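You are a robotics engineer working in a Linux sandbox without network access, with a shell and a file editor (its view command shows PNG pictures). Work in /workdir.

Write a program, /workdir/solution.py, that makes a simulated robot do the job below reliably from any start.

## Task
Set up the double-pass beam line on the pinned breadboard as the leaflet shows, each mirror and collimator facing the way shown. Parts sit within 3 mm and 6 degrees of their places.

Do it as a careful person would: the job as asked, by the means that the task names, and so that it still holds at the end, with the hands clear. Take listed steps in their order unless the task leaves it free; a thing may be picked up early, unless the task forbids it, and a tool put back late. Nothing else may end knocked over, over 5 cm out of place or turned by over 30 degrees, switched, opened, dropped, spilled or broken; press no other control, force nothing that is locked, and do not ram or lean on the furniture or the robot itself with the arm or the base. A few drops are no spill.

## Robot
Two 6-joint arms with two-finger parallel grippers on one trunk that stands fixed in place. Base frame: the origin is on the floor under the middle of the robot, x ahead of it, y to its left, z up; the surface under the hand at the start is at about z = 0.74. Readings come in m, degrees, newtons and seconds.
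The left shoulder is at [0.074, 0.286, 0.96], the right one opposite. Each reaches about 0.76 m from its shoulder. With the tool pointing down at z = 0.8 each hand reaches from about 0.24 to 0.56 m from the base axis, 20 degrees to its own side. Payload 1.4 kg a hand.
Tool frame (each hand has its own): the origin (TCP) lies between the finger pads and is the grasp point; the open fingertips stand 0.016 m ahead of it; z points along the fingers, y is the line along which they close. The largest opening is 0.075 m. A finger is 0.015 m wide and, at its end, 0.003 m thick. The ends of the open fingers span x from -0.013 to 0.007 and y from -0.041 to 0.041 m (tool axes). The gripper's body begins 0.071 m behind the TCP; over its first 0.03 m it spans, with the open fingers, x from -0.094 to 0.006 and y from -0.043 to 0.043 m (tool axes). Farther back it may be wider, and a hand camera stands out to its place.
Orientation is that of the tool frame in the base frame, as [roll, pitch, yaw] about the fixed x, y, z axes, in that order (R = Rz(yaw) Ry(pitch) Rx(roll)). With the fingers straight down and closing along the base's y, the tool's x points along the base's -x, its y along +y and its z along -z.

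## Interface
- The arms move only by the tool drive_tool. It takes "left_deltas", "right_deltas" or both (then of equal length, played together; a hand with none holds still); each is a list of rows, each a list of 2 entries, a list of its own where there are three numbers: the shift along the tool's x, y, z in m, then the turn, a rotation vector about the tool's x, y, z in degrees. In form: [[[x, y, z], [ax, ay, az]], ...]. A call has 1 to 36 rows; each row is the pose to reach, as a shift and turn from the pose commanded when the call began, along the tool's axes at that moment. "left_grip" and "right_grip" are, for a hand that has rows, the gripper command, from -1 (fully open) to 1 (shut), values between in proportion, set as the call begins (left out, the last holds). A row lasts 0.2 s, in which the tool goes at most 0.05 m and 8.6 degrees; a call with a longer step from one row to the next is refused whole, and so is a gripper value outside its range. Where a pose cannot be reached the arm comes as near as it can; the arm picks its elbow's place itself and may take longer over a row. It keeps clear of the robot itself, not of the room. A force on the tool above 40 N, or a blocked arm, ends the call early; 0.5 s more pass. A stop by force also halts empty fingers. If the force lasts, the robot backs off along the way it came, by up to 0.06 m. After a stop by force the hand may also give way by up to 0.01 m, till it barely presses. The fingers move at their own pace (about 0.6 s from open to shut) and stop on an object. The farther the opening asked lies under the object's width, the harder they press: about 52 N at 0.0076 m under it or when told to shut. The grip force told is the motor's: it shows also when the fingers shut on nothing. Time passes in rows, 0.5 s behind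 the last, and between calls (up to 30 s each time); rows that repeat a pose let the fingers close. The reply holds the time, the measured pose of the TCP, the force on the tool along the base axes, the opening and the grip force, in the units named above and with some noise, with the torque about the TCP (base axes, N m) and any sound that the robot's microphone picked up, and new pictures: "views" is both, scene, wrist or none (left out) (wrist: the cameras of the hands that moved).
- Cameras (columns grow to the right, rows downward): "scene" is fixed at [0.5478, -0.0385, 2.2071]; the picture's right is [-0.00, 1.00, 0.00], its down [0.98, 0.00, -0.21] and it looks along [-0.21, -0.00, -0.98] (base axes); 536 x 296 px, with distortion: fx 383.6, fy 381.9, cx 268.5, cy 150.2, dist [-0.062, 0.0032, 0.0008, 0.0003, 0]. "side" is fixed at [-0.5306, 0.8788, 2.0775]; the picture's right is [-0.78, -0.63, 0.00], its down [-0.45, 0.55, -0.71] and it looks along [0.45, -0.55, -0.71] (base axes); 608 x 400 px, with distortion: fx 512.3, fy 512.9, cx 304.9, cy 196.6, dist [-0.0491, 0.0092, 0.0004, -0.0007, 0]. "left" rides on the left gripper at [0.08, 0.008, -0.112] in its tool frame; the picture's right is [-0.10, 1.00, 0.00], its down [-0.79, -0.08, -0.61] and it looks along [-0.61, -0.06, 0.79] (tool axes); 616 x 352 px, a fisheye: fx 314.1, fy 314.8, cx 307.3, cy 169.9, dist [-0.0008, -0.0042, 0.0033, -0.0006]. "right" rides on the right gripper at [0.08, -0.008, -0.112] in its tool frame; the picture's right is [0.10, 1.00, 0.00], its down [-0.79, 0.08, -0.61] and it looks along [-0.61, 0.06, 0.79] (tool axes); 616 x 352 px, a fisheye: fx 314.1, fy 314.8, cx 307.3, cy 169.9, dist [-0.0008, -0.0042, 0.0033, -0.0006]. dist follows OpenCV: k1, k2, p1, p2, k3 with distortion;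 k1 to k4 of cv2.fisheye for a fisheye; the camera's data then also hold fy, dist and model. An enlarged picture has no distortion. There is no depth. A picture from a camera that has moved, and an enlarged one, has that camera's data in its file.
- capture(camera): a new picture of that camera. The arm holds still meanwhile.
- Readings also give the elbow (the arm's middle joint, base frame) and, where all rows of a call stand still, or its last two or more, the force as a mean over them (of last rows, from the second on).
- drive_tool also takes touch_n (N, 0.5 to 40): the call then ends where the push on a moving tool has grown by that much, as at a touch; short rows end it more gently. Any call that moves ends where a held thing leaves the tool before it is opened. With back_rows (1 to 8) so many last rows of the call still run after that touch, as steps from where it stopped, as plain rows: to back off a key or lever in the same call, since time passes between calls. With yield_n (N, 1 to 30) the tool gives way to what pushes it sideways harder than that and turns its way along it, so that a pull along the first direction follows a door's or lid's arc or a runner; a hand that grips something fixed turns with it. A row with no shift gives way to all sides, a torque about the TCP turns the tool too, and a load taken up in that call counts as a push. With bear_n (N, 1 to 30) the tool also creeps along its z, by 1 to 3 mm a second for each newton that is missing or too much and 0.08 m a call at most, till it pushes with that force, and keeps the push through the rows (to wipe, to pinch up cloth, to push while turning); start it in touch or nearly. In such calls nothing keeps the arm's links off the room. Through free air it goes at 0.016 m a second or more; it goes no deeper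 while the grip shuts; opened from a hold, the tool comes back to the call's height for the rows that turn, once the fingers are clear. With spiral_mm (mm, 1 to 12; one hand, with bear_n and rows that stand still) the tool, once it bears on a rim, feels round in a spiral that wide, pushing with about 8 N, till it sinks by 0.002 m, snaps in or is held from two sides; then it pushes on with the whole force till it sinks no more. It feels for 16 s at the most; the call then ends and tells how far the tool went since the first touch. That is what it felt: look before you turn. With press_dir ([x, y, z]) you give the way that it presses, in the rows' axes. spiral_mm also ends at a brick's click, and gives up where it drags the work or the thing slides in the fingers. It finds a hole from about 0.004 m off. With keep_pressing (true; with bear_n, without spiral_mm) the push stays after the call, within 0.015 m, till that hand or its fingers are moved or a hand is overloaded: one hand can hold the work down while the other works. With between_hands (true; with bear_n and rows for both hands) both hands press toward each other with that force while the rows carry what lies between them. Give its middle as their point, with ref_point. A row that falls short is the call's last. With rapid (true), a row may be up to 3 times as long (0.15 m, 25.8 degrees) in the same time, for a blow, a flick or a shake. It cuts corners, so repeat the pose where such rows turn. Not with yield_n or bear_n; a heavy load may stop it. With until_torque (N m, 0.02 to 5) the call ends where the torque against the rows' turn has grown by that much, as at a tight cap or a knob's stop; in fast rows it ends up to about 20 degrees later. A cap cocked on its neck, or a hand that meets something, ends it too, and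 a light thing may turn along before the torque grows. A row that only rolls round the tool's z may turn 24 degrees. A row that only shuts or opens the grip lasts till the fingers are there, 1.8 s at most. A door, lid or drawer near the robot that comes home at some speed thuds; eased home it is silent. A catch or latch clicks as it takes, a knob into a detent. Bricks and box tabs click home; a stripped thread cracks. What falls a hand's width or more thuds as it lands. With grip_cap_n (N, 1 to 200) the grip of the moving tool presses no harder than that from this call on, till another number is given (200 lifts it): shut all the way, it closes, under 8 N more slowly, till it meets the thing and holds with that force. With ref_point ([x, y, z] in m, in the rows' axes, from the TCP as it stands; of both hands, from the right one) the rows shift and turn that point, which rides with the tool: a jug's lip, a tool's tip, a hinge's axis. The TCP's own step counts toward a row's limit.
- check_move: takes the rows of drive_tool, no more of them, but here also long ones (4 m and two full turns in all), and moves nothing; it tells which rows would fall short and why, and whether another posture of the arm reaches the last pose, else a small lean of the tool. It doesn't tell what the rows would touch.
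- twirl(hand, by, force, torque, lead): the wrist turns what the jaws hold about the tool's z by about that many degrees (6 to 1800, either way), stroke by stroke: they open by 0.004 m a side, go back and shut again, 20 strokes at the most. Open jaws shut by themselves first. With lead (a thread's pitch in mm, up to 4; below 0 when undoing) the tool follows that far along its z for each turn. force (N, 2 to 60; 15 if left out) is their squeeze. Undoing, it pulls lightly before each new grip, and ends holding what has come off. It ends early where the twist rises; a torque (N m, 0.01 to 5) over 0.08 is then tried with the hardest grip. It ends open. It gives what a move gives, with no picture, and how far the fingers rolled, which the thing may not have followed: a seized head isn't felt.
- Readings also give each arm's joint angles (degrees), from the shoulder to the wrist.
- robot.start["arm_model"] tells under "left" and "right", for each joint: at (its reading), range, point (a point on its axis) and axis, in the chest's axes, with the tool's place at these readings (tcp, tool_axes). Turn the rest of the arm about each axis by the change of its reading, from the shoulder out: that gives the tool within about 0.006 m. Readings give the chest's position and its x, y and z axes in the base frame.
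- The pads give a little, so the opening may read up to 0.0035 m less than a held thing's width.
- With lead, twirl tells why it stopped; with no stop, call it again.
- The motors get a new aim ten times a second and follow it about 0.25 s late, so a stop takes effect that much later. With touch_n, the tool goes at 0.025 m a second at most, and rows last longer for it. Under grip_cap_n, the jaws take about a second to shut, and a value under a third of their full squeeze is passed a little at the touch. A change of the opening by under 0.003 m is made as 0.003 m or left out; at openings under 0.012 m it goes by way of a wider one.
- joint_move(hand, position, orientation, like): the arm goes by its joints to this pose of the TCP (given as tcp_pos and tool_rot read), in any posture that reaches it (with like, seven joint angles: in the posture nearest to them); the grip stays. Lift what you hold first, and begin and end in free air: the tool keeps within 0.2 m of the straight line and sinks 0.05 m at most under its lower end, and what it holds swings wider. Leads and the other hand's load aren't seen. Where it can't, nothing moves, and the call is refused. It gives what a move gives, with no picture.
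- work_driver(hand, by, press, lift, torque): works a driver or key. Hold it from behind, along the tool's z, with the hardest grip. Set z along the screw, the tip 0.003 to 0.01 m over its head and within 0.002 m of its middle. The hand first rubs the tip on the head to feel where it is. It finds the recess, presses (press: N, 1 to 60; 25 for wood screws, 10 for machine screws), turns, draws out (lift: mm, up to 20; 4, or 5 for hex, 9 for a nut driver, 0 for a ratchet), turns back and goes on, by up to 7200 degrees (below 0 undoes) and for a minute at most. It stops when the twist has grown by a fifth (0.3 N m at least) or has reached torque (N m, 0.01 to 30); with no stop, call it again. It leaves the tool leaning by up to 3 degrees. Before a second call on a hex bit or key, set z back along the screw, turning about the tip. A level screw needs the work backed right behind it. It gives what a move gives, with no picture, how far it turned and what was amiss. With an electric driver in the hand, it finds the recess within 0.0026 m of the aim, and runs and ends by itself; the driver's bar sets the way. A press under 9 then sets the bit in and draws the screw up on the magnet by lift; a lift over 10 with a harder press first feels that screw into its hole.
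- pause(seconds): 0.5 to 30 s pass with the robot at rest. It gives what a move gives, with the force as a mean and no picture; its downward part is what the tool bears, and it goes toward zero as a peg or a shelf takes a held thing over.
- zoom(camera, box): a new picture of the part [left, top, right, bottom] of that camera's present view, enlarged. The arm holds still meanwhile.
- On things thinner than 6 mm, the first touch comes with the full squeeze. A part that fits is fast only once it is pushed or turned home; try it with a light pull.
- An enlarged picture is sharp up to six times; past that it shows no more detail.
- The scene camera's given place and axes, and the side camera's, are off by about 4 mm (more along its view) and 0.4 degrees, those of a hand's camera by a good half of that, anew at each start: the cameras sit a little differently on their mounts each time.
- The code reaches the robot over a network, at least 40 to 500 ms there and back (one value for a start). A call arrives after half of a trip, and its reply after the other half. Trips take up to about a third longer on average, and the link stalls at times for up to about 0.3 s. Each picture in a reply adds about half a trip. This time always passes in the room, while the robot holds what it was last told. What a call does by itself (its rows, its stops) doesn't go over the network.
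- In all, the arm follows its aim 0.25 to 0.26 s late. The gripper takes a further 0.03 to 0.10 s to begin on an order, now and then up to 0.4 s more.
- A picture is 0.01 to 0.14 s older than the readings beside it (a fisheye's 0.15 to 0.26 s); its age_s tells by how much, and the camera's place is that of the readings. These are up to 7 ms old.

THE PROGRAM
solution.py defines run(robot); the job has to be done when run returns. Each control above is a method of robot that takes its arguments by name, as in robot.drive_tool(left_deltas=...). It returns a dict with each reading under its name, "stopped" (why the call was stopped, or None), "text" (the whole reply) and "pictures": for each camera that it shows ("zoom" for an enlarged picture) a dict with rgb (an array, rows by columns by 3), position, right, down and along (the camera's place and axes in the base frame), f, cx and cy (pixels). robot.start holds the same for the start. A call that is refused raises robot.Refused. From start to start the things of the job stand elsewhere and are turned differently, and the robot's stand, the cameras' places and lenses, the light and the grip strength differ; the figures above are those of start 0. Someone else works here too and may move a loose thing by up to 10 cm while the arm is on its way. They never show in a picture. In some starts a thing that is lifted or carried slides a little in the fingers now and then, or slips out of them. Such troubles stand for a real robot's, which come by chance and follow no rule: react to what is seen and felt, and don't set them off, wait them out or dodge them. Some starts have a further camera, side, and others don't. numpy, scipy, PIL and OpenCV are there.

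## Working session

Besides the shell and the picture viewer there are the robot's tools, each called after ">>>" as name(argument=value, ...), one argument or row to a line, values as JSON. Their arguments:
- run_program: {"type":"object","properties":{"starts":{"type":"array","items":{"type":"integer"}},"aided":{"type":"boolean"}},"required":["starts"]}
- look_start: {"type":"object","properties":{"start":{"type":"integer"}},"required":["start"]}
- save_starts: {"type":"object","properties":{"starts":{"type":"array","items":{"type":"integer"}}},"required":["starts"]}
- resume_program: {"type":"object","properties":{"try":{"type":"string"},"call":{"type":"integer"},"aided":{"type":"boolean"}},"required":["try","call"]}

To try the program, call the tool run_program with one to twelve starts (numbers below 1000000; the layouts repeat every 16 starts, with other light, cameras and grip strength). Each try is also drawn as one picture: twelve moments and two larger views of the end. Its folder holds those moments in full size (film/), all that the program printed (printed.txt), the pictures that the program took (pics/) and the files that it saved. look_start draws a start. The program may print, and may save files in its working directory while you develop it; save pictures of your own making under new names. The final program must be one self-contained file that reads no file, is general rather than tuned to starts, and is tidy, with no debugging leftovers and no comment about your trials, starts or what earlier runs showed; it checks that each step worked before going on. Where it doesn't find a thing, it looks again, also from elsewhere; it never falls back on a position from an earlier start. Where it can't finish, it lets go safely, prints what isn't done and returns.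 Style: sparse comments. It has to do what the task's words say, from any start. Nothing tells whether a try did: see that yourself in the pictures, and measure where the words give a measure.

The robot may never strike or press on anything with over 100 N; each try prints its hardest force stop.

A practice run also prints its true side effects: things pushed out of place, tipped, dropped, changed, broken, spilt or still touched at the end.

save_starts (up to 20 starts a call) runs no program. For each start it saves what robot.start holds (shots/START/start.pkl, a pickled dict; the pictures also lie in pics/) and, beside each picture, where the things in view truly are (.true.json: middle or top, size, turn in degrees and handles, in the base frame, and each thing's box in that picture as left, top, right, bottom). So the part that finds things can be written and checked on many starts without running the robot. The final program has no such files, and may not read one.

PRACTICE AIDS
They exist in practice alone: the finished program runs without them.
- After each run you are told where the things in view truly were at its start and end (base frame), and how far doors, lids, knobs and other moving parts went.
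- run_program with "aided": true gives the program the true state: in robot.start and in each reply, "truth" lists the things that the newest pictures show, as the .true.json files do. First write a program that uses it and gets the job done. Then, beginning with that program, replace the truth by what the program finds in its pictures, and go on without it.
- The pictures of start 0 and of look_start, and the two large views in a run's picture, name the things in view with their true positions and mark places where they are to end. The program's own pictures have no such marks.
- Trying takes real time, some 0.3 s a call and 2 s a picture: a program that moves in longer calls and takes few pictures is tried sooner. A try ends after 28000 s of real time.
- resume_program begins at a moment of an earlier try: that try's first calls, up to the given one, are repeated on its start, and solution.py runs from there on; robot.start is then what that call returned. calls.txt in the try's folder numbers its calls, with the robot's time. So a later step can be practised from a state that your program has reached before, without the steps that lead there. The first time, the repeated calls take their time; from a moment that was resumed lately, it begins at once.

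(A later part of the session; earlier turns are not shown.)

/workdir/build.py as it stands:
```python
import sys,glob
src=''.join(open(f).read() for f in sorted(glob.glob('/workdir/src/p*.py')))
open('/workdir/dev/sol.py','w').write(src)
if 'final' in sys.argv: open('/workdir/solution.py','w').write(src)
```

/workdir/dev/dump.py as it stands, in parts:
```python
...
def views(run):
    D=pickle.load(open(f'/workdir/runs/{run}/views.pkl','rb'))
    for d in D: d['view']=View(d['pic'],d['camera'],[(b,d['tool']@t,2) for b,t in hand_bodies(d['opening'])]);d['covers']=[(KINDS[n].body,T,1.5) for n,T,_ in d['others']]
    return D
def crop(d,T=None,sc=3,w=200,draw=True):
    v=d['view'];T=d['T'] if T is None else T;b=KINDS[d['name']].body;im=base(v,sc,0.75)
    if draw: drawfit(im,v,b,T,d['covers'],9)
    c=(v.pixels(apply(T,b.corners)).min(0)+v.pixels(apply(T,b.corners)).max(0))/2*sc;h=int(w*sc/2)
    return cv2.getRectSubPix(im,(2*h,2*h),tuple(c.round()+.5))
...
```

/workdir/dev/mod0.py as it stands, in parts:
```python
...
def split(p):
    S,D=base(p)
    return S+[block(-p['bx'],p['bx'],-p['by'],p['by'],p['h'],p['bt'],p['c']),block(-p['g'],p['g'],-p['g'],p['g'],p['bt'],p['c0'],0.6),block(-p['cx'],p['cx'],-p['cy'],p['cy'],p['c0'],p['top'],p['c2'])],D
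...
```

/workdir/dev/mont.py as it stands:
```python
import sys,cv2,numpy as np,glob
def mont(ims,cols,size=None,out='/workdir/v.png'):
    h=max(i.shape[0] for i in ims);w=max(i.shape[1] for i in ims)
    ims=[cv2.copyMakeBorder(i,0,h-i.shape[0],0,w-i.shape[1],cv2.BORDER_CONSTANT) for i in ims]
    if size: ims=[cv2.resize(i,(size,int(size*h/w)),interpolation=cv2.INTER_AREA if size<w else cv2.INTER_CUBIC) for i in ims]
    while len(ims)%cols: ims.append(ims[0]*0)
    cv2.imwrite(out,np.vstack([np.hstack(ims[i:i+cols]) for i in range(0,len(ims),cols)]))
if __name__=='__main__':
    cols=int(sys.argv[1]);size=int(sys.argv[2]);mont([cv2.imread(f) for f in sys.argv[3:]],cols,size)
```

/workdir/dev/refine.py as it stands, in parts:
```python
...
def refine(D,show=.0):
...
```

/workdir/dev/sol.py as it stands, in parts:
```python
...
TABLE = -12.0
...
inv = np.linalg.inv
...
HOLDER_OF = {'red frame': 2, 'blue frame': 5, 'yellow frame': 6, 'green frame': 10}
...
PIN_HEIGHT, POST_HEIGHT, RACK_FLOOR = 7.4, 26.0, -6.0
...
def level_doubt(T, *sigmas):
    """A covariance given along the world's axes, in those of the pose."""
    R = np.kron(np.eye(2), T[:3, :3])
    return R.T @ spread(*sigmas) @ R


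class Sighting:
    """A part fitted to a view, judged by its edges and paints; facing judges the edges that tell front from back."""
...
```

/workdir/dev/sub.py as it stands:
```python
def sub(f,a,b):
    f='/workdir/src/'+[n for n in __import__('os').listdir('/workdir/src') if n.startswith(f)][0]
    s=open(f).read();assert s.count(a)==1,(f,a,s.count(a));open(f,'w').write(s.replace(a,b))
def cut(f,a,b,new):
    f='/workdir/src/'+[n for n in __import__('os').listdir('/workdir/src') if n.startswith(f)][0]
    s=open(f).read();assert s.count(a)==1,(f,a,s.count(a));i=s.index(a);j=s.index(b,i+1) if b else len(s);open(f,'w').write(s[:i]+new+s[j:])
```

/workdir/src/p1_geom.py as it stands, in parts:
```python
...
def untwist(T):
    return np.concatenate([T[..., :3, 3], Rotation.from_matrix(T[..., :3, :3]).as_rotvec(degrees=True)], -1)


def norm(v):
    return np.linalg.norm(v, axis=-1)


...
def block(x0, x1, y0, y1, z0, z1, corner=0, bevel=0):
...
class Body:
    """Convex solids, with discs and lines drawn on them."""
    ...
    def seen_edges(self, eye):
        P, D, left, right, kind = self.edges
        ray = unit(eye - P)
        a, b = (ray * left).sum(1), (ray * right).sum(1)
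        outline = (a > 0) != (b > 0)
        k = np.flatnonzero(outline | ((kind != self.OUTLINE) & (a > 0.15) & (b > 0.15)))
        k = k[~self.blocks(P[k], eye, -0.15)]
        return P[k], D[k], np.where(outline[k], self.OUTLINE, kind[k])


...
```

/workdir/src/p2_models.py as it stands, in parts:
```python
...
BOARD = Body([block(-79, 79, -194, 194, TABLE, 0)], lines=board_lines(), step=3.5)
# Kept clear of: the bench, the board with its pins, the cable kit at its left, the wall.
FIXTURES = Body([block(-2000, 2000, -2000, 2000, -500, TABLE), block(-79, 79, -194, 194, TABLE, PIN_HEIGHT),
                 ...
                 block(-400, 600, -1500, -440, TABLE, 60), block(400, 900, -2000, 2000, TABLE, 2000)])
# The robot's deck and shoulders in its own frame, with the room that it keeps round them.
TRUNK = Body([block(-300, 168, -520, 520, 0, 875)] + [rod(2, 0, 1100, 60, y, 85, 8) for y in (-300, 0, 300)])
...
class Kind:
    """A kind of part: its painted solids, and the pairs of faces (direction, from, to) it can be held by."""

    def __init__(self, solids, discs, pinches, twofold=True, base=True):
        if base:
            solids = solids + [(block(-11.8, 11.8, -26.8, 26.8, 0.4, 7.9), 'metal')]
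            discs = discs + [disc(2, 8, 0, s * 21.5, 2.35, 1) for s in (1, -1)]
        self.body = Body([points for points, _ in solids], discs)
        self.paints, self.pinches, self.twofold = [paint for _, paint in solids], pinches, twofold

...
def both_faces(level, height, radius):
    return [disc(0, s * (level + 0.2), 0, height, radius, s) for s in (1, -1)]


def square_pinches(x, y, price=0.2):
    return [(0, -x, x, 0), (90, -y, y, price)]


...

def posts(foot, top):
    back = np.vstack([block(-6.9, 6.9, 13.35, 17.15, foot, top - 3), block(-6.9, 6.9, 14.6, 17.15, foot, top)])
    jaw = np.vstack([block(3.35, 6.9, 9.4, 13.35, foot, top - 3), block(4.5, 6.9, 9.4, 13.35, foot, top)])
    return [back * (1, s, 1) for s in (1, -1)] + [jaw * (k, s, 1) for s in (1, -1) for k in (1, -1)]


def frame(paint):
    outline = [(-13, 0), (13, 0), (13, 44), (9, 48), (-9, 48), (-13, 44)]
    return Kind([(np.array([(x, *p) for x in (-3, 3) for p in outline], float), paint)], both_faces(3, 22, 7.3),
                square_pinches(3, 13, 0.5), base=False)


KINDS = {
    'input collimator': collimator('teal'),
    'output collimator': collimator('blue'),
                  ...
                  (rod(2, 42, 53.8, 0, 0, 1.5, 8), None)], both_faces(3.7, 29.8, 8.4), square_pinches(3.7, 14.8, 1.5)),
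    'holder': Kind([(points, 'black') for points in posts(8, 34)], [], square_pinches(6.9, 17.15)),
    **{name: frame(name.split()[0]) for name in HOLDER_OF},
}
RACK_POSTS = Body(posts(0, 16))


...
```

```bash
cd /workdir && cat runs/022_start37/log.txt
```

```text
6 1.8 (0, 0) [0.6, -0.6, 8.3, -0.0] [0.7, 1.1, -1.4, 0.4] seen [0.5 0.5 0.2 0.3 0.4 0.5]
6 1.8 (1, 0) [0.6, 1.5, 6.5, 0.1] [0.0, 1.0, -1.0, 0.4] seen [0.4 0.3 0.1 0.5 0.2 0.4]
6 1.8 (0, 1.3) [0.3, 0.6, 8.1, -0.1] [1.0, -1.4, 6.8, 0.4] [2.0, -1.6, 6.8, 0.8] seen [ 1.9 -1.8  7.9 -0.6  0.4  0.9]
6 1.8 (-1, 0) [-0.6, -0.7, 9.9, -0.2] [-1.1, -1.0, 6.7, -0.1] [-0.7, -1.3, 7.0, 0.1] seen [-1.4 -0.7  7.6  0.1  0.1  0.2]
6 1.8 (0, -1.3) [-1.0, -1.8, 9.2, -0.2] [0.5, -3.1, 7.0, 0.3] [1.5, -4.0, 7.2, 0.8] seen [ 1.1 -3.5  7.8 -0.1  0.7  0.8]
6 1.8 (1.3, 1.3) [1.3, -0.9, 11.4, -0.2] [0.6, 0.7, -0.4, 0.2] seen [0.3 1.  0.3 0.3 0.1 0.2]
6 1.8 (-1.3, -1.3) [-1.1, -1.5, 9.3, 0.1] [-1.5, -3.2, 7.0, 0.2] [-1.3, -3.8, 7.1, 0.8] seen [-1.7 -3.6  7.6  0.1 -0.4  0.8]
6 1.8 (2.2, 0) [2.8, -0.9, 8.2, -0.1] [3.9, -1.7, 7.0, 0.0] [4.7, -1.8, 6.7, 0.7] seen [ 3.6 -1.8  7.6 -0.1  0.3  0.6]
6 1.8 (0, 2.2) [-0.2, 0.1, 5.5, -0.1] [1.1, 0.1, -0.1, 0.3] seen [0.2 0.2 0.  0.2 0.  0.3]
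6 1.8 (-2.2, 0) [-2.1, -0.0, 8.3, -0.1] [-0.8, -0.5, 6.7, -0.1] [-2.1, -2.1, 7.0, 0.6] seen [-2.  -2.1  7.6  0.1 -0.6  0.7]
6 1.8 (0, -2.2) [1.2, -4.1, 7.6, -0.2] [2.4, -4.7, 7.3, 0.2] [3.4, -9.1, 7.2, 0.7] seen [ 1.9 -9.1  7.3 -1.2  0.3  0.5]
5 2.6 (0, 0) [-0.2, -0.0, 6.4, -0.2] [1.1, 0.4, 0.5, 0.1] seen [ 0.3  0.4  0.3  0.7 -0.2 -0. ]
5 2.6 (1, 0) [0.3, 1.6, 6.9, -0.1] [-0.2, 0.7, 0.3, 0.2] seen [0.2 0.7 0.3 0.5 1.  0.2]
5 2.6 (0, 1.3) [0.1, 2.1, 2.8, 0.0] [0.3, 0.8, -0.6, 0.3] seen [ 0.3  0.3 -0.1  0.4 -0.4  0.1]
5 2.6 (-1, 0) [-0.5, 0.5, 6.7, 0.1] [1.0, 1.9, -0.2, 0.7] seen [0.5 1.5 0.4 0.3 0.2 0.7]
5 2.6 (0, -1.3) [0.8, -3.7, 9.8, -0.1] [-0.9, -3.8, 6.1, -0.0] [-0.1, -4.4, 6.4, 0.4] seen [-1.2 -4.4  7.7  0.2 -0.3  0.3]
5 2.6 (1.3, 1.3) [1.6, -0.8, 9.0, -0.1] [3.5, -1.1, 7.3, 0.5] [3.3, -1.6, 7.4, 1.0] seen [ 3.1 -0.8  7.8 -0.3  0.6  0.9]
5 2.6 (-1.3, -1.3) [-1.2, -1.3, 8.0, -0.0] [-0.6, -3.1, 7.3, 0.4] [-4.0, -10.5, 6.5, 0.3] seen [ -3.6 -10.8   7.3  -1.4  -0.3   0.2]
5 2.6 (2.2, 0) [2.9, -1.3, 8.4, -0.1] [4.1, -2.1, 7.3, 0.5] [6.2, -7.1, 7.1, 1.0] seen [ 4.5 -7.1  7.2 -1.3  0.5  0.8]
5 2.6 (0, 2.2) [0.6, 1.9, 5.6, 0.0] [0.9, 1.1, -0.3, 0.5] seen [ 0.2  1.3  0.3  0.4 -0.2  0.3]
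5 2.6 (-2.2, 0) [-2.5, 0.2, 7.9, 0.0] [-1.8, -0.3, 6.7, 0.5] [-2.4, -2.2, 6.9, 0.7] seen [-2.5 -2.2  7.6  0.2 -0.7  0.8]
5 2.6 (0, -2.2) [1.1, -5.4, 9.8, 0.0] [1.9, -8.3, 7.3, 0.5] [2.5, -11.5, 7.3, 0.9] seen [  1.5 -11.4   7.2  -1.7   0.4   0.9]
```

```bash
cd /workdir && cat dev/sub.py; grep -h "SLID" runs/020*/log.txt | cut -c1-150 | head -50; grep -h "!!" runs/020*/log.txt | sed 's/\[[^]]*\]//' | sort | uniq -c | sort -rn | head -30
```

```text
def sub(f,a,b):
    f='/workdir/src/'+[n for n in __import__('os').listdir('/workdir/src') if n.startswith(f)][0]
    s=open(f).read();assert s.count(a)==1,(f,a,s.count(a));open(f,'w').write(s.replace(a,b))
def cut(f,a,b,new):
    f='/workdir/src/'+[n for n in __import__('os').listdir('/workdir/src') if n.startswith(f)][0]
    s=open(f).read();assert s.count(a)==1,(f,a,s.count(a));i=s.index(a);j=s.index(b,i+1) if b else len(s);open(f,'w').write(s[:i]+new+s[j:])
[276 522s]  load 0.69 [1.8, -0.2, -4.0, 0.4, -1.3, -0.2] SLID free 0.69 [1.8, -0.2, -4.2, 0.4, -1.5, -0.2]
[286 545s]  load 0.76 [1.0, -0.0, 0.8, 0.0, 4.0, 0.4] SLID free 0.74 [1.1, -0.0, 0.8, -0.0, 4.1, 0.4]
[487 999s]  load 0.66 [2.6, 0.0, -2.1, 0.6, 5.2, -0.3] SLID free 0.66 [2.7, 0.0, -2.1, 0.6, 5.6, -0.2]
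[738 1464s]  load 0.60 [-3.0, 0.6, 3.2, -0.6, -1.0, -0.7] SLID free 0.67 [-3.9, 1.1, 5.0, -1.0, -2.4, -2.7]
[741 1470s]  load 0.60 [-1.2, 0.1, 3.0, 0.2, 0.3, 0.1] SLID free 0.51 [-2.4, 0.7, 5.5, -0.3, -1.2, -1.6]
[756 1509s]  load 0.69 [0.3, -0.0, -0.3, 0.0, 0.4, -0.1] SLID free 0.60 [1.6, -0.6, -3.0, 0.8, 1.5, 0.9]
[760 1519s]  load 0.62 [5.0, 0.3, -6.6, -0.5, 12.0, -1.5] SLID free 0.62 [5.3, 0.2, -7.5, -0.4, 11.8, -1.8]
[764 1530s]  load 0.60 [1.4, -0.1, -3.6, 0.2, 1.0, 0.0] SLID free 0.51 [2.4, -0.2, -5.8, 0.2, 1.6, -0.2]
[768 1540s]  load 0.61 [-0.8, 0.0, 2.6, -0.8, 0.4, -0.2] SLID free 0.46 [-2.4, 0.2, 6.5, -0.3, 0.5, -0.2]
[772 1550s]  load 0.60 [-4.2, 0.3, 6.1, 0.1, -10.4, 0.2] SLID free 0.55 [-4.9, 0.4, 7.9, 0.2, -10.0, 0.3]
[776 1561s]  load 0.60 [15.9, -0.7, -9.9, 0.9, 22.8, -0.6] SLID free 0.41 [15.7, -0.9, -10.2, 1.1, 21.3, -0.7]
[780 1572s]  load 0.60 [-11.3, 0.4, 3.8, -0.7, -11.2, -0.2] SLID free 0.47 [-14.1, 0.6, 8.9, 0.0, -12.1, -0.7]
[784 1584s]  load 0.60 [-3.9, 0.4, 4.9, -0.3, -9.9, 0.4] SLID free 0.53 [-4.4, 0.5, 6.6, -0.2, -9.2, 0.5]
[788 1594s]  load 0.60 [15.1, -0.5, -6.3, 0.5, 24.3, -0.5] SLID free 0.43 [15.4, -0.7, -8.3, 0.8, 22.3, -0.7]
[792 1605s]  load 0.64 [-14.9, 0.4, 9.1, 0.5, -15.1, -0.3] SLID free 0.61 [-15.6, 0.5, 10.4, 0.6, -16.1, -0.4]
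[796 1615s]  load 0.60 [-3.2, 0.4, 8.5, 0.5, -0.1, 0.6] SLID free 0.59 [-2.3, 0.3, 6.9, 0.5, 1.3, 0.8]
[824 1684s]  load 0.60 [5.1, -0.5, -7.8, 0.9, 9.5, -0.8] SLID free 0.59 [5.0, -0.5, -8.4, 1.0, 7.9, -1.1]
[843 1735s]  load 0.60 [-0.7, 0.1, -0.4, -0.1, -1.1, 0.1] SLID free 0.45 [-1.1, 0.1, -0.4, -0.1, -1.8, 0.1]
[857 1775s]  load 0.60 [0.2, 0.1, 1.6, -0.8, 0.8, 0.6] SLID free 0.50 [0.1, 0.1, 2.2, -0.8, 1.2, 0.8]
[861 1787s]  load 0.60 [-6.1, 0.2, -3.2, 0.6, -13.2, -0.2] SLID free 0.45 [-5.8, 0.2, -3.8, 0.6, -13.2, -0.3]
[865 1799s]  load 0.60 [11.2, -0.5, -4.1, -0.4, 11.1, 0.1] SLID free 0.51 [10.8, -0.5, -3.5, -0.5, 10.0, 0.1]
[869 1808s]  load 0.65 [-3.1, 0.1, 2.2, -0.7, 1.8, -0.0] SLID free 0.45 [-4.1, 0.2, 4.5, -0.6, 1.5, 0.0]
[872 1816s]  load 0.60 [-3.7, 0.3, 2.9, -0.5, -12.4, 0.4] SLID free 0.46 [-4.2, 0.3, 3.7, -0.5, -13.3, 0.6]
[887 1853s]  load 0.60 [0.9, -0.0, -1.5, -0.0, 2.0, 0.6] SLID free 0.55 [1.5, -0.1, -2.5, -0.1, 2.7, 0.6]
[890 1860s]  load 0.60 [0.5, -0.1, -1.7, -0.4, -1.2, -0.2] SLID free 0.50 [-0.6, 0.0, 0.9, -0.2, -1.5, -0.2]
[894 1870s]  load 0.60 [-2.3, 0.2, 4.9, 0.5, -1.0, -0.1] SLID free 0.57 [-2.8, 0.2, 5.8, 0.6, -1.7, -0.1]
[896 1876s]  load 0.60 [-2.6, 0.1, -1.6, 0.3, -0.8, 0.1] SLID free 0.41 [-2.1, 0.0, -2.6, 0.3, -0.4, -0.0]
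[898 1883s]  load 0.65 [5.2, -0.3, -1.4, 1.0, 8.2, -1.1] SLID free 0.66 [4.9, -0.3, -1.4, 1.1, 6.8, -1.3]
[902 1894s]  load 0.62 [-1.1, 0.2, 4.4, -0.5, 2.8, 0.7] SLID free 0.56 [-0.9, 0.2, 4.2, -0.5, 3.5, 0.9]
[914 1928s]  load 0.71 [-1.8, -0.1, -0.5, 0.2, -0.9, -0.9] SLID free 0.73 [-2.1, -0.1, -0.2, 0.3, -1.6, -1.1]
[955 2028s]  load 0.60 [-1.0, 0.1, 0.1, -0.1, 1.4, 0.8] SLID free 0.59 [-0.9, 0.1, 0.1, -0.2, 1.9, 1.0]
[327 648s]  load 0.60 [9.3, 0.4, -6.0, 0.7, 13.9, -0.1] SLID free 0.68 [12.3, 0.9, -10.0, -0.6, 14.3, 1.6]
[363 736s]  load 0.60 [-0.8, -0.1, 0.3, -1.8, -0.3, -0.9] SLID free 0.53 [-0.8, -0.1, 0.3, -1.9, -0.3, -1.0]
[374 766s]  load 0.60 [0.0, -0.1, -0.1, 0.2, 0.0, -0.0] SLID free 0.43 [1.1, -0.5, -2.5, 1.4, 0.3, 0.1]
[381 786s]  load 0.60 [0.0, 0.0, -0.1, -0.1, -0.0, -0.0] SLID free 0.49 [0.0, 0.1, -0.2, -0.2, -0.0, -0.1]
[391 816s]  load 0.60 [-0.0, -0.0, -0.1, 0.0, 0.0, -0.1] SLID free 0.49 [0.0, -0.0, -0.1, -0.1, 0.0, -0.2]
[397 835s]  load 0.60 [0.1, -0.1, -0.2, 0.3, 0.0, -0.0] SLID free 0.47 [0.2, -0.2, -0.4, 1.0, 0.2, 0.4]
[405 859s]  load 0.60 [0.1, 0.0, -0.2, -0.1, 0.0, 0.0] SLID free 0.46 [0.1, -0.2, -0.2, 1.4, 0.0, 1.0]
[409 873s]  load 0.60 [-0.1, 0.0, 0.2, -0.2, 0.1, -0.1] SLID free 0.49 [-0.2, 0.1, 0.3, -0.5, 0.2, -0.3]
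[412 883s]  load 0.60 [0.0, -0.0, -0.2, 0.0, 0.1, -0.0] SLID free 0.48 [0.1, -0.2, -0.3, 1.7, 0.2, 1.1]
[421 909s]  load 0.60 [-0.1, -0.0, 0.1, -0.1, 0.1, -0.0] SLID free 0.48 [0.2, 0.0, -0.0, -0.3, -0.8, 0.1]
[434 945s]  load 0.60 [0.1, -0.0, -0.0, 0.1, -0.1, -0.0] SLID free 0.45 [0.0, -0.0, 0.1, 0.2, -0.2, 0.0]
[451 990s]  load 0.60 [-0.0, -0.0, -0.0, 0.0, -0.0, 0.0] SLID free 0.48 [-0.0, -0.0, -0.0, 0.0, -0.1, 0.1]
[513 1143s]  load 0.79 [-0.2, -0.5, -0.9, 0.2, 0.0, 0.2] SLID free 0.80 [-0.2, -0.5, -0.9, 0.3, 0.0, 0.3]
[662 1479s]  load 0.86 [-0.6, -0.3, -0.7, -0.2, -1.4, -0.3] SLID free 0.72 [3.0, -0.4, -0.7, 0.3, 6.7, -0.3]
[729 1650s]  load 0.73 [-1.1, -0.4, -2.9, 0.3, -5.5, -0.2] SLID free 0.68 [1.5, -0.5, -1.6, 0.1, 3.6, 0.0]
[816 1862s]  load 0.60 [-2.2, 1.8, 3.1, -1.0, -0.8, -0.9] SLID free 0.41 [-2.1, 2.0, 2.8, -2.0, -1.2, -1.6]
[870 2004s]  load 0.65 [-0.8, -0.5, -1.5, -0.0, 1.1, 0.2] SLID free 0.84 [-2.5, -0.1, 4.1, 0.1, 3.0, 0.4]
[881 2030s]  load 0.95 [-2.4, 1.0, 7.3, -1.4, 1.2, -1.3] SLID free 0.84 [-2.8, 1.0, 8.2, -1.3, 0.9, -1.4]
[905 2092s]  load 0.94 [-1.2, 0.2, 4.2, 0.3, 1.3, 0.1] SLID free 0.94 [-1.1, 0.2, 4.2, 0.3, 1.7, 0.2]
     11  !! sight_goal: the red frame is not seen in the fingers
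     11  !! press: the red frame is not seen in the fingers
     10  !! perform: the fingers did not get round the folding mirror
      9  !! recover: the red frame is not seen in the fingers
      6  !! recover: the red frame did not go home
      4  !! work: the right arm cannot get clear
      2  !! perform: the red frame is not seen in the fingers
      2  !! perform: the red frame did not go home
      1  !! sight_goal: the end mirror is not seen in the fingers
      1  !! recover: the right arm was stopped: stopped in row 17 (right hand): the force on the tool passed its limit at 40 N (the readings are from after the stop); the commanded pose is now the measured one
      1  !! reach: the right arm was stopped: out of reach
      1  !! press: the right arm was stopped: stopped in row 17 (right hand): the force on the tool passed its limit at 40 N (the readings are from after the stop); the commanded pose is now the measured one
      1  !! press: the end mirror is not seen in the fingers
      1  !! perform: the right arm was stopped: out of reach
      1  !! perform: the holder is not where it was seen
      1  !! perform: the holder has shifted too much in the fingers
      1  !! perform: the holder did not go home
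      1  !! perform: the end mirror is not seen in the fingers
```

```bash
cd /workdir && cp -r src src_v3 && cd dev && python3 - <<'E'
from sub import *
sub('p1',"outline = (a > 0) != (b > 0)","outline = (a > 0.08) != (b > 0.08)")
cut('p2',"def posts(foot, top):","KINDS = {",'''def posts(foot, top):
    back = np.vstack([block(-6.9, 6.9, 13.3, 17.05, foot, top - 3), block(-6.9, 6.9, 14.5, 17.05, foot, top)])
    jaw = np.vstack([block(3.35, 6.9, 9.35, 13.3, foot, top - 3), block(4.5, 6.9, 9.35, 13.3, foot, top)])
    return [back * (1, s, 1) for s in (1, -1)] + [jaw * (k, s, 1) for s in (1, -1) for k in (1, -1)]


def frame(paint, surround=()):
    outline = [(11.4, 0), (12.9, 1.5), (12.9, 43.7), (8.9, 47.7)]
    plate = np.array([(x, s * y, z) for x in (-2.95, 2.95) for s in (1, -1) for y, z in outline])
    return Kind([(plate, paint)] + [(points, None) for points in surround], both_faces(2.95, 22, 7.3),
                square_pinches(2.95, 12.9, 0.5), base=False, step=1.2 if surround else 0.6)


''')
sub('p2',"square_pinches(6.9, 17.15)","square_pinches(6.9, 17.05)")
sub('p2',"twofold=True, base=True):","twofold=True, base=True, step=1.2):")
sub('p2',"Body([points for points, _ in solids], discs)","Body([points for points, _ in solids], discs, step=step)")
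sub('p2',"RACK_POSTS = Body(posts(0, 16))","RACK_POSTS = Body(posts(0, 16))\nRACKED = {name: frame(name.split()[0], posts(0, 16)) for name in HOLDER_OF}")
cut('p2',"# Kept clear of:","# The robot's deck",'''# Kept clear of: the bench, the board with its pins, the things at both ends of the bench, the wall.
FIXTURES = Body([block(-2000, 2000, -2000, 2000, -500, TABLE), block(-79, 79, -194, 194, TABLE, PIN_HEIGHT),
                 block(0, 140, 385, 1200, TABLE, 45), block(-260, 0, 405, 1200, TABLE, 5),
                 block(170, 600, 440, 1200, TABLE, 300), block(-260, 460, -1500, -380, TABLE, 97),
                 block(400, 900, -2000, 2000, TABLE, 2000)])
''')
E
cd .. && python3 build.py && cd dev && export OMP_NUM_THREADS=1 OPENBLAS_NUM_THREADS=1 && cat t6.py && cat > t27.py <<'E'
from dump import *
import collections
R=collections.defaultdict(list)
for run in('020_start44','020_start35','020_start37','020_start40'):
    for d in views(run)[::2]:
        if 'frame' in d['name']: continue
        out=[]
        for m in(2,.5):
            v=d['view'];v.hand=[(b,t,m) for b,t,_ in v.hand]
            s=Sighting(v,d['name'],d['T'],level_doubt(d['T'],.7,.7,.7,.5,.25,.4),3,d['covers']);out+=[s.score,norm(untwist(inv(d['T'])@s.T)[:3])]
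        R[d['what'],d['name']].append(out)
for k in sorted(R): a=np.array(R[k]);print(k,len(a),'mean',a.mean(0),'min',a[:,::2].min(0))
E
time python3 t27.py
```

```text
from fake import *
import sys
LEAF={**pickle.load(open('/workdir/dev/leaf0.pkl','rb')),**pickle.load(open('/workdir/dev/leaf1.pkl','rb')),0:shift(185,-20,TABLE),10:shift(185,-20,TABLE)}
def world(s):
    class R: start=pickle.load(open(f'../shots/{s}/start.pkl','rb'))
    b=truth.board(truth.layout(s));arms=[Arm(R,n,shift(*-b)) for n in('right','left')];w=Bench(arms)
    for p in trueparts(s): w.add(p,0)
    w.leaflet=(leaflet_stand(215),LEAF[s]);return w,b
def desc(c):
    T=c.goal@c.grasp;S=turned(c.part.T,c.skew)@c.grasp
    return f"{c.part.name[:8]}>{c.station} {c.arm.name[0]} c{c.cost:.1f} tilt{np.degrees(np.arccos(-S[2,2])):.0f}/{np.degrees(np.arccos(-T[2,2])):.0f} w{c.width:.0f} room{c.arm.solve(S)[1]:.0f}/{c.arm.solve(T)[1]:.0f}"+(f' skew{c.skew}' if c.skew else '')
if __name__=='__main__':
  for s in map(int,sys.argv[1:]):
    w,b=world(s);t=time.time();n=0;out=[]
    while c:=w.next_carry():
        n+=1
        if c.cost>4 or c.station is None: out.append(desc(c))
        c.part.T=c.goal;c.part.station=c.station;c.part.carries+=1
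    print(s,b[:2].round(),n,'carries',round(time.time()-t),'s','; '.join(out),'LEFT',[(p.name,(p.T[:2,3]+b[:2]).round().tolist(),round(heading(p.T))) for p in w.parts if p.station is None],flush=True)
('held', 'end mirror') 14 mean [0.6  0.35 0.6  0.35] min [0.55 0.57]
('held', 'folding mirror') 6 mean [0.63 0.3  0.62 0.35] min [0.55 0.58]
('held', 'holder') 76 mean [0.71 0.22 0.7  0.25] min [0.4 0.4]
('held', 'input collimator') 8 mean [0.72 0.14 0.69 0.15] min [0.68 0.65]
('held', 'iris') 14 mean [0.77 0.17 0.71 0.18] min [0.64 0.52]
('held', 'isolator') 13 mean [0.82 0.33 0.77 0.33] min [0.74 0.73]
('held', 'modulator') 10 mean [0.72 0.09 0.73 0.11] min [0.67 0.69]
('held', 'output collimator') 9 mean [0.72 0.13 0.73 0.17] min [0.61 0.63]
('held', 'shutter') 18 mean [0.63 0.12 0.59 0.11] min [0.58 0.53]
('held', 'splitter') 15 mean [0.68 0.08 0.66 0.1 ] min [0.63 0.62]
('loose', 'end mirror') 7 mean [0.66 0.36 0.66 0.33] min [0.61 0.61]
('loose', 'folding mirror') 13 mean [0.61 0.29 0.61 0.29] min [0.52 0.54]
('loose', 'holder') 21 mean [0.7  0.21 0.7  0.2 ] min [0.22 0.23]
('loose', 'input collimator') 6 mean [0.66 0.15 0.66 0.14] min [0.46 0.46]
('loose', 'iris') 6 mean [0.67 0.19 0.67 0.19] min [0.62 0.62]
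('loose', 'isolator') 4 mean [0.77 0.43 0.77 0.43] min [0.74 0.74]
('loose', 'modulator') 4 mean [0.72 0.13 0.72 0.13] min [0.66 0.66]
('loose', 'output collimator') 5 mean [0.74 0.21 0.74 0.23] min [0.71 0.7 ]
('loose', 'shutter') 5 mean [0.5  0.17 0.5  0.17] min [0.31 0.31]
('loose', 'splitter') 5 mean [0.69 0.16 0.69 0.16] min [0.66 0.66]
('seated', 'end mirror') 2 mean [0.62 0.28 0.61 0.31] min [0.61 0.61]
('seated', 'folding mirror') 2 mean [0.63 0.13 0.63 0.13] min [0.61 0.61]
('seated', 'holder') 10 mean [0.8 0.5 0.8 0.5] min [0.67 0.67]
('seated', 'input collimator') 4 mean [0.7 0.1 0.7 0.1] min [0.68 0.68]
('seated', 'iris') 3 mean [0.69 0.14 0.69 0.14] min [0.64 0.64]
('seated', 'modulator') 2 mean [0.73 0.1  0.73 0.1 ] min [0.73 0.71]
('seated', 'shutter') 3 mean [0.63 0.1  0.63 0.1 ] min [0.59 0.59]
('seated', 'splitter') 2 mean [0.67 0.31 0.67 0.28] min [0.64 0.65]
real	0m19.406s
user	0m16.939s
sys	0m1.985s
```

```bash
cd /workdir/dev && export OMP_NUM_THREADS=1 OPENBLAS_NUM_THREADS=1 && (python3 t6.py 0 1 2 3 4 5 6 7 8 9 10 11 12 13 14 15 > o1.txt 2>&1 &) ; cat > t28.py <<'E'
from dump import *
from mont import mont
ims=[]
for run in('020_start44','020_start35','020_start37','020_start40'):
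    for d in views(run):
        if d['name']=='shutter' and d['what']=='loose':
            v=d['view'];s=Sighting(v,d['name'],d['T'],level_doubt(d['T'],.7,.7,.7,.5,.25,.4),3,d['covers'])
            print(run,d['n'],round(s.score,2),round(s.fit.score,2),v.white);ims.append(crop(d,s.T,2,170))
mont(ims,4)
E
python3 t28.py
```

```text
020_start44 439 0.6 0.65 [188. 166. 129.]
020_start44 442 0.54 0.6 [174. 154. 118.]
020_start35 468 0.55 0.61 [167. 146. 116.]
020_start35 471 0.55 0.6 [157. 137. 108.]
020_start37 736 0.31 0.31 [181. 171. 145.]
020_start37 740 0.55 0.6 [178. 168. 143.]
020_start37 743 0.51 0.56 [169. 160. 136.]
020_start40 489 0.62 0.68 [190. 166. 127.]
020_start40 492 0.59 0.65 [185. 162. 122.]
```

View /workdir/v.png

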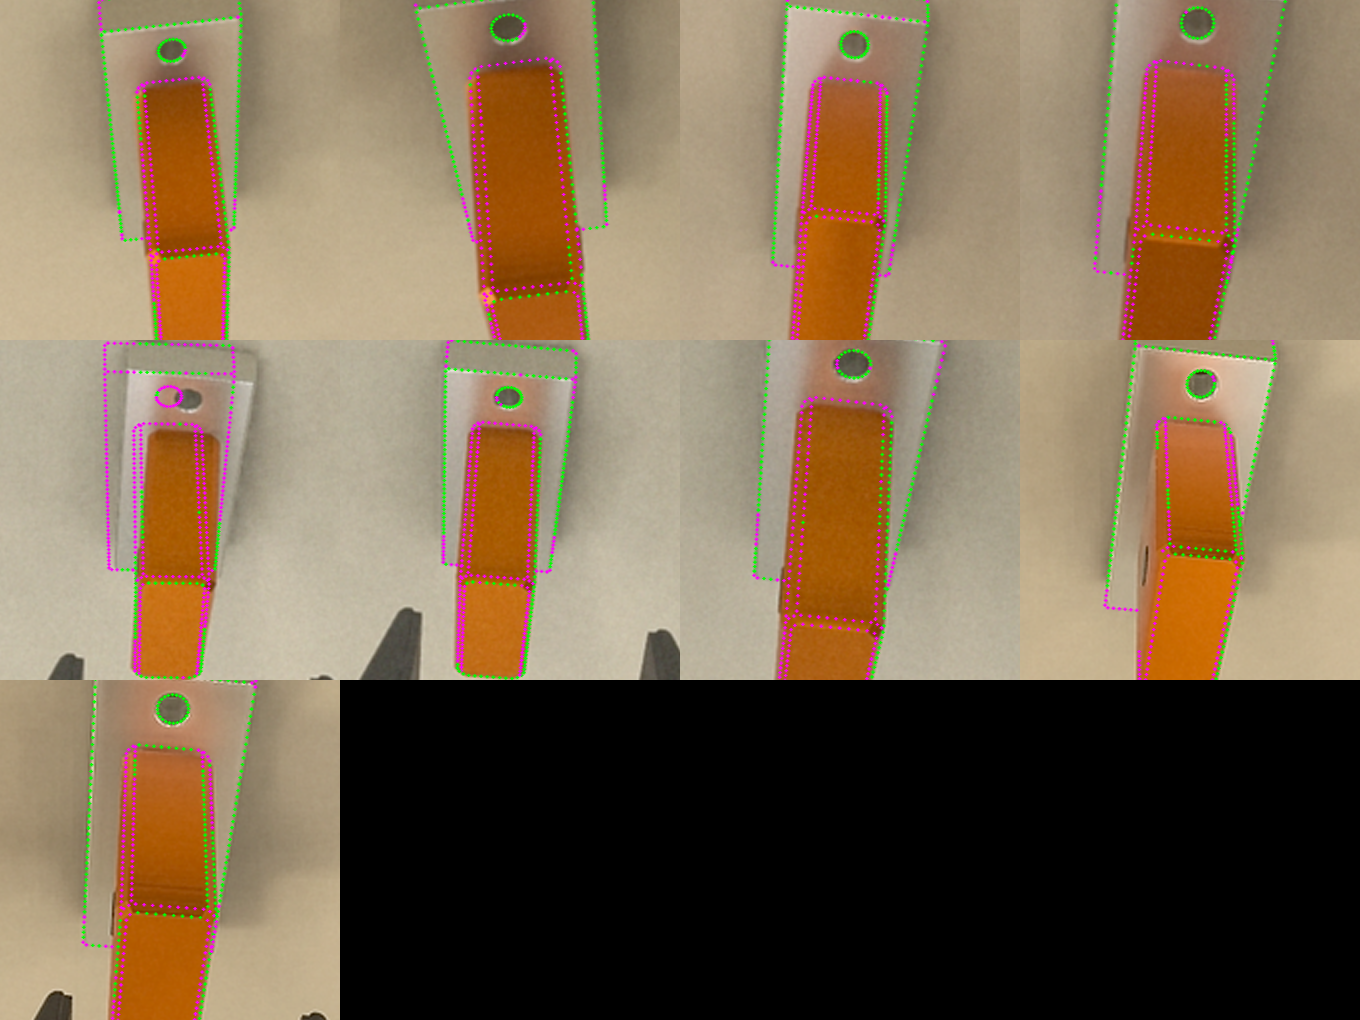

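```bash
cd /workdir/dev && cat refine.py; cat o1.txt
```

```text
from dump import *
from collections import defaultdict
def keys(name,P,L,R):
    """for each edge sample: list of (key, displacement per mm)"""
    b=KINDS[name].body;out=[]
    H=np.array([np.abs((P@p[:,:3].T+p[:,3]).max(1)) for p in b.planes]);
    for p,l,r,hs in zip(P,L,R,H.T):
        if np.allclose(l,r):
            pts,n=min(b.discs,key=lambda d:norm(d[0]-p).min());c=pts.mean(0);own='base' if abs(c[2]-8)<.2 and name not in HOLDER_OF else name
            out.append([((own,'disc r',round(float(norm(pts[0]-c)),1)),unit(p-c))]+([((own,'hole y',21.5),np.array([0,np.sign(c[1]),0]))] if own=='base' else [((own,'disc z',round(c[2],1)),np.array([0,0,1.]))]));continue
        cand=[k for k in np.flatnonzero(hs<.01) if (b.planes[k][:,:3]@l).max()>.9999 and (b.planes[k][:,:3]@r).max()>.9999];k=cand[0]
        own='base' if k==len(b.planes)-1 and name not in HOLDER_OF else name;pts=b.hulls[k].points
        D=np.linalg.pinv(np.array([l,r]),rcond=.3).T;o=[]
        U=np.eye(3) if name!='folding mirror' or own=='base' else turn('z',225)[:3,:3].T
        for n,d in zip((l,r),D):
            m=U@n;ax=np.abs(m).argmax();pl=b.planes[k];lv=float((U@p)[ax])
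            nax=[a for a in range(3) if (np.abs(pl[:,:3]@U[a])<.01).sum()>=8 and len(pl)<=(np.abs(pl[:,:3]@U[a])<.01).sum()+2 and len(np.unique(np.round(np.abs(pl[np.abs(pl[:,:3]@U[a])<.01,3]+pl[np.abs(pl[:,:3]@U[a])<.01,:3]@pts.mean(0)),2)))==1]
            if nax and abs(m[nax[0]])<.01:
                o.append(((own,'rod r',round(float(n@(p-pts.mean(0))),1)),d));o.append(((own,'rod z',round(float(pts[:,2].mean()),1)),d*m[2]))
            elif abs(m[ax])>.999: o.append(((own,'xyz'[ax]+('' if ax<2 and (ax or KINDS[name].twofold or own=='base') else '+-'[int(m[ax]<0)]),round(abs(lv) if ax==1 or (ax==0 and(KINDS[name].twofold or own=='base')) else lv,2)),d*(np.sign(m[ax]*lv) if ax==1 or (ax==0 and(KINDS[name].twofold or own=='base')) else np.sign(m[ax]))))
            else: o.append(((own,'bevel'+''.join(c for c,v in zip('xyz',m) if abs(v)>.1),round(float(np.ptp(pts[:,2])))),d))
        out.append(o)
    return out
def refine(D,show=.0):
    idx={};blocks=[];Z=defaultdict(list)
    for d in D:
        v,name=d['view'],d['name'];b=KINDS[name].body;T=d['T']
        s=Sighting(v,name,T,spread(3,3,3,2,2,2),1.5,d['covers'] if d['what']!='held' else ());T=s.T
        if s.score<.55: continue
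        if d['what']=='seated':
            g=min([S_@turn('z',a) for n,S_ in STATIONS if n==name for a in(0,180)],key=lambda g:norm(untwist(inv(g)@T)));P0=spread(.4,.4,.3,.2,.2,.6)
        elif d['what']=='loose':
            z=RACK_FLOOR if name in HOLDER_OF else TABLE;g=shift(*T[:2,3],z)@turn('z',heading(T));P0=spread(30,30,1,.3,.3,9)
        else: g=T;P0=spread(9,9,9,9,9,9)
        if norm(untwist(inv(g)@T))>8: continue
        if d['what']!='held': Z[name].append(untwist(inv(g)@T))
        P,Dr,L,R,K=b.edges;E=s.fit.edges;o,w,J=v.edge_offsets(T,E,2.5)
        ii=[int(np.flatnonzero((P==p).all(1)&(Dr==dd).all(1))[0]) for p,dd in zip(E[0],E[1])]
        rows=[[(idx.setdefault(k,len(idx)),j[:3]@dv) for k,dv in ks] for ks,j in zip(keys(name,P[ii],L[ii],R[ii]),J)]
        blocks.append((rows,o,w*np.where(E[2]==1,.4,1)*(1 if d['what']!='held' else .3),J,inv(P0),untwist(inv(g)@T)))
    n=len(idx);th=np.zeros(n);xs=[np.zeros(6) for _ in blocks];As=[]
    for rows,*_ in blocks:
        A=np.zeros((len(rows),n))
        for i,r in enumerate(rows):
            for k,val in r: A[i,k]+=val
        As.append(A)
    for it in range(8):
        H=np.eye(n)/.5**2;g=np.zeros(n);keep=[]
        for A,(rows,o,w,J,Pi,st),x in zip(As,blocks,xs):
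            W=.25*w/(1+((o-J@x-A@th)/(1.2 if it<4 else .7))**2)**2;C=inv(J.T@(J*W[:,None])+Pi);B=J.T@(A*W[:,None]);r=J.T@(W*o)-Pi@st
            H+=A.T@(A*W[:,None])-B.T@C@B;g+=A.T@(W*o)-B.T@C@r;keep.append((C,B,r))
        th=np.linalg.solve(H,g);xs=[C@(r-B@th) for C,B,r in keep]
    sd=np.sqrt(inv(H).diagonal());out=defaultdict(list)
    for k,i in sorted(idx.items()):
        if sd[i]<.3 and abs(th[i])>=show: out[k[0]].append(f'{k[1]} {k[2]}: {th[i]:+.2f}'+('?' if sd[i]>.12 else ''))
    for k,v in out.items(): print(k,'|',', '.join(v))
    for k,v in Z.items(): print(f'  {k} n{len(v)} z {np.mean(v,0)[2]:.1f}~{np.std(v,0)[2]:.1f} tilt {np.sqrt(np.mean(np.square(v),0))[3:5]}',end=';')
if __name__=='__main__': refine([d for r in sys.argv[1:] for d in views(r)])
```

```bash
cd /workdir/dev && export OMP_NUM_THREADS=1 OPENBLAS_NUM_THREADS=1 && python3 - <<'E'
from refine import *
D=[d for r in('020_start44','020_start35','020_start37','020_start40') for d in views(r) if 'frame' not in d['name'] and (d['name']!='holder' or d['n']%3==0)]
refine(D,.15)
E
cat o1.txt
```

```text
base | z- 0.4: +0.16
end mirror | bevelxyz 38: -0.40, rod z 41.0: -0.55?, x+ -4.0: -1.02?
folding mirror | bevelxyz 38: -0.35, rod z 19.0: -0.42?, rod z 41.0: -0.56?, x+ -4.0: -0.27, x+ 5.0: -0.19, x+ 15.8: -0.42, z- 8.0: +0.30?
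holder | z- 8.0: +0.22
input collimator | bevelxyz 37: -0.37?, rod r 3.9: +0.19, x+ -16.2: -0.27, x- -16.2: -0.20, z- 9.0: +0.25
iris | disc z 29.8: -0.28?, rod r 14.7: -0.57, rod z 29.8: +0.21?, x 3.7: +0.24, z- 8.4: +0.25?
modulator | bevelxyz 36: -0.42?, bevelxz 36: +0.16, z+ 51.5: -0.18?, z- 44.0: +0.56?
output collimator | bevelxyz 37: -0.36, bevelxz 37: +0.15, x+ -16.2: -0.25?, x- -16.2: -0.17, z- 9.0: +0.51
shutter | bevelxy 38: +0.22, bevelxyz 38: -0.31?, bevelxz 38: +0.33, x 6.5: +0.34
splitter | x 11.5: +0.21, y 9.9: -0.20, y 14.7: -0.33, z+ 44.7: +0.35
  isolator n12 z 0.6~0.5 tilt [1.23 0.26];  holder n23 z -0.0~0.9 tilt [0.21 0.24];  modulator n12 z -0.3~0.6 tilt [0.33 0.27];  input collimator n16 z -0.4~0.7 tilt [0.7  0.26];  end mirror n18 z -1.1~1.2 tilt [0.44 0.32];  splitter n13 z 0.4~1.0 tilt [0.4  0.48];  iris n15 z -1.0~1.5 tilt [1.46 0.31];  output collimator n14 z -0.0~0.8 tilt [0.72 0.29];  shutter n7 z 0.4~1.1 tilt [1.04 0.33];  folding mirror n24 z -0.5~0.7 tilt [0.33 0.31];0 [458. -60.] 20 carries 42 s iris>None l c2.8 tilt45/45 w7 room12/66; modulato>None r c1.5 tilt0/0 w24 room44/33; end mirr>None l c2.0 tilt10/10 w28 room78/78 LEFT []
```

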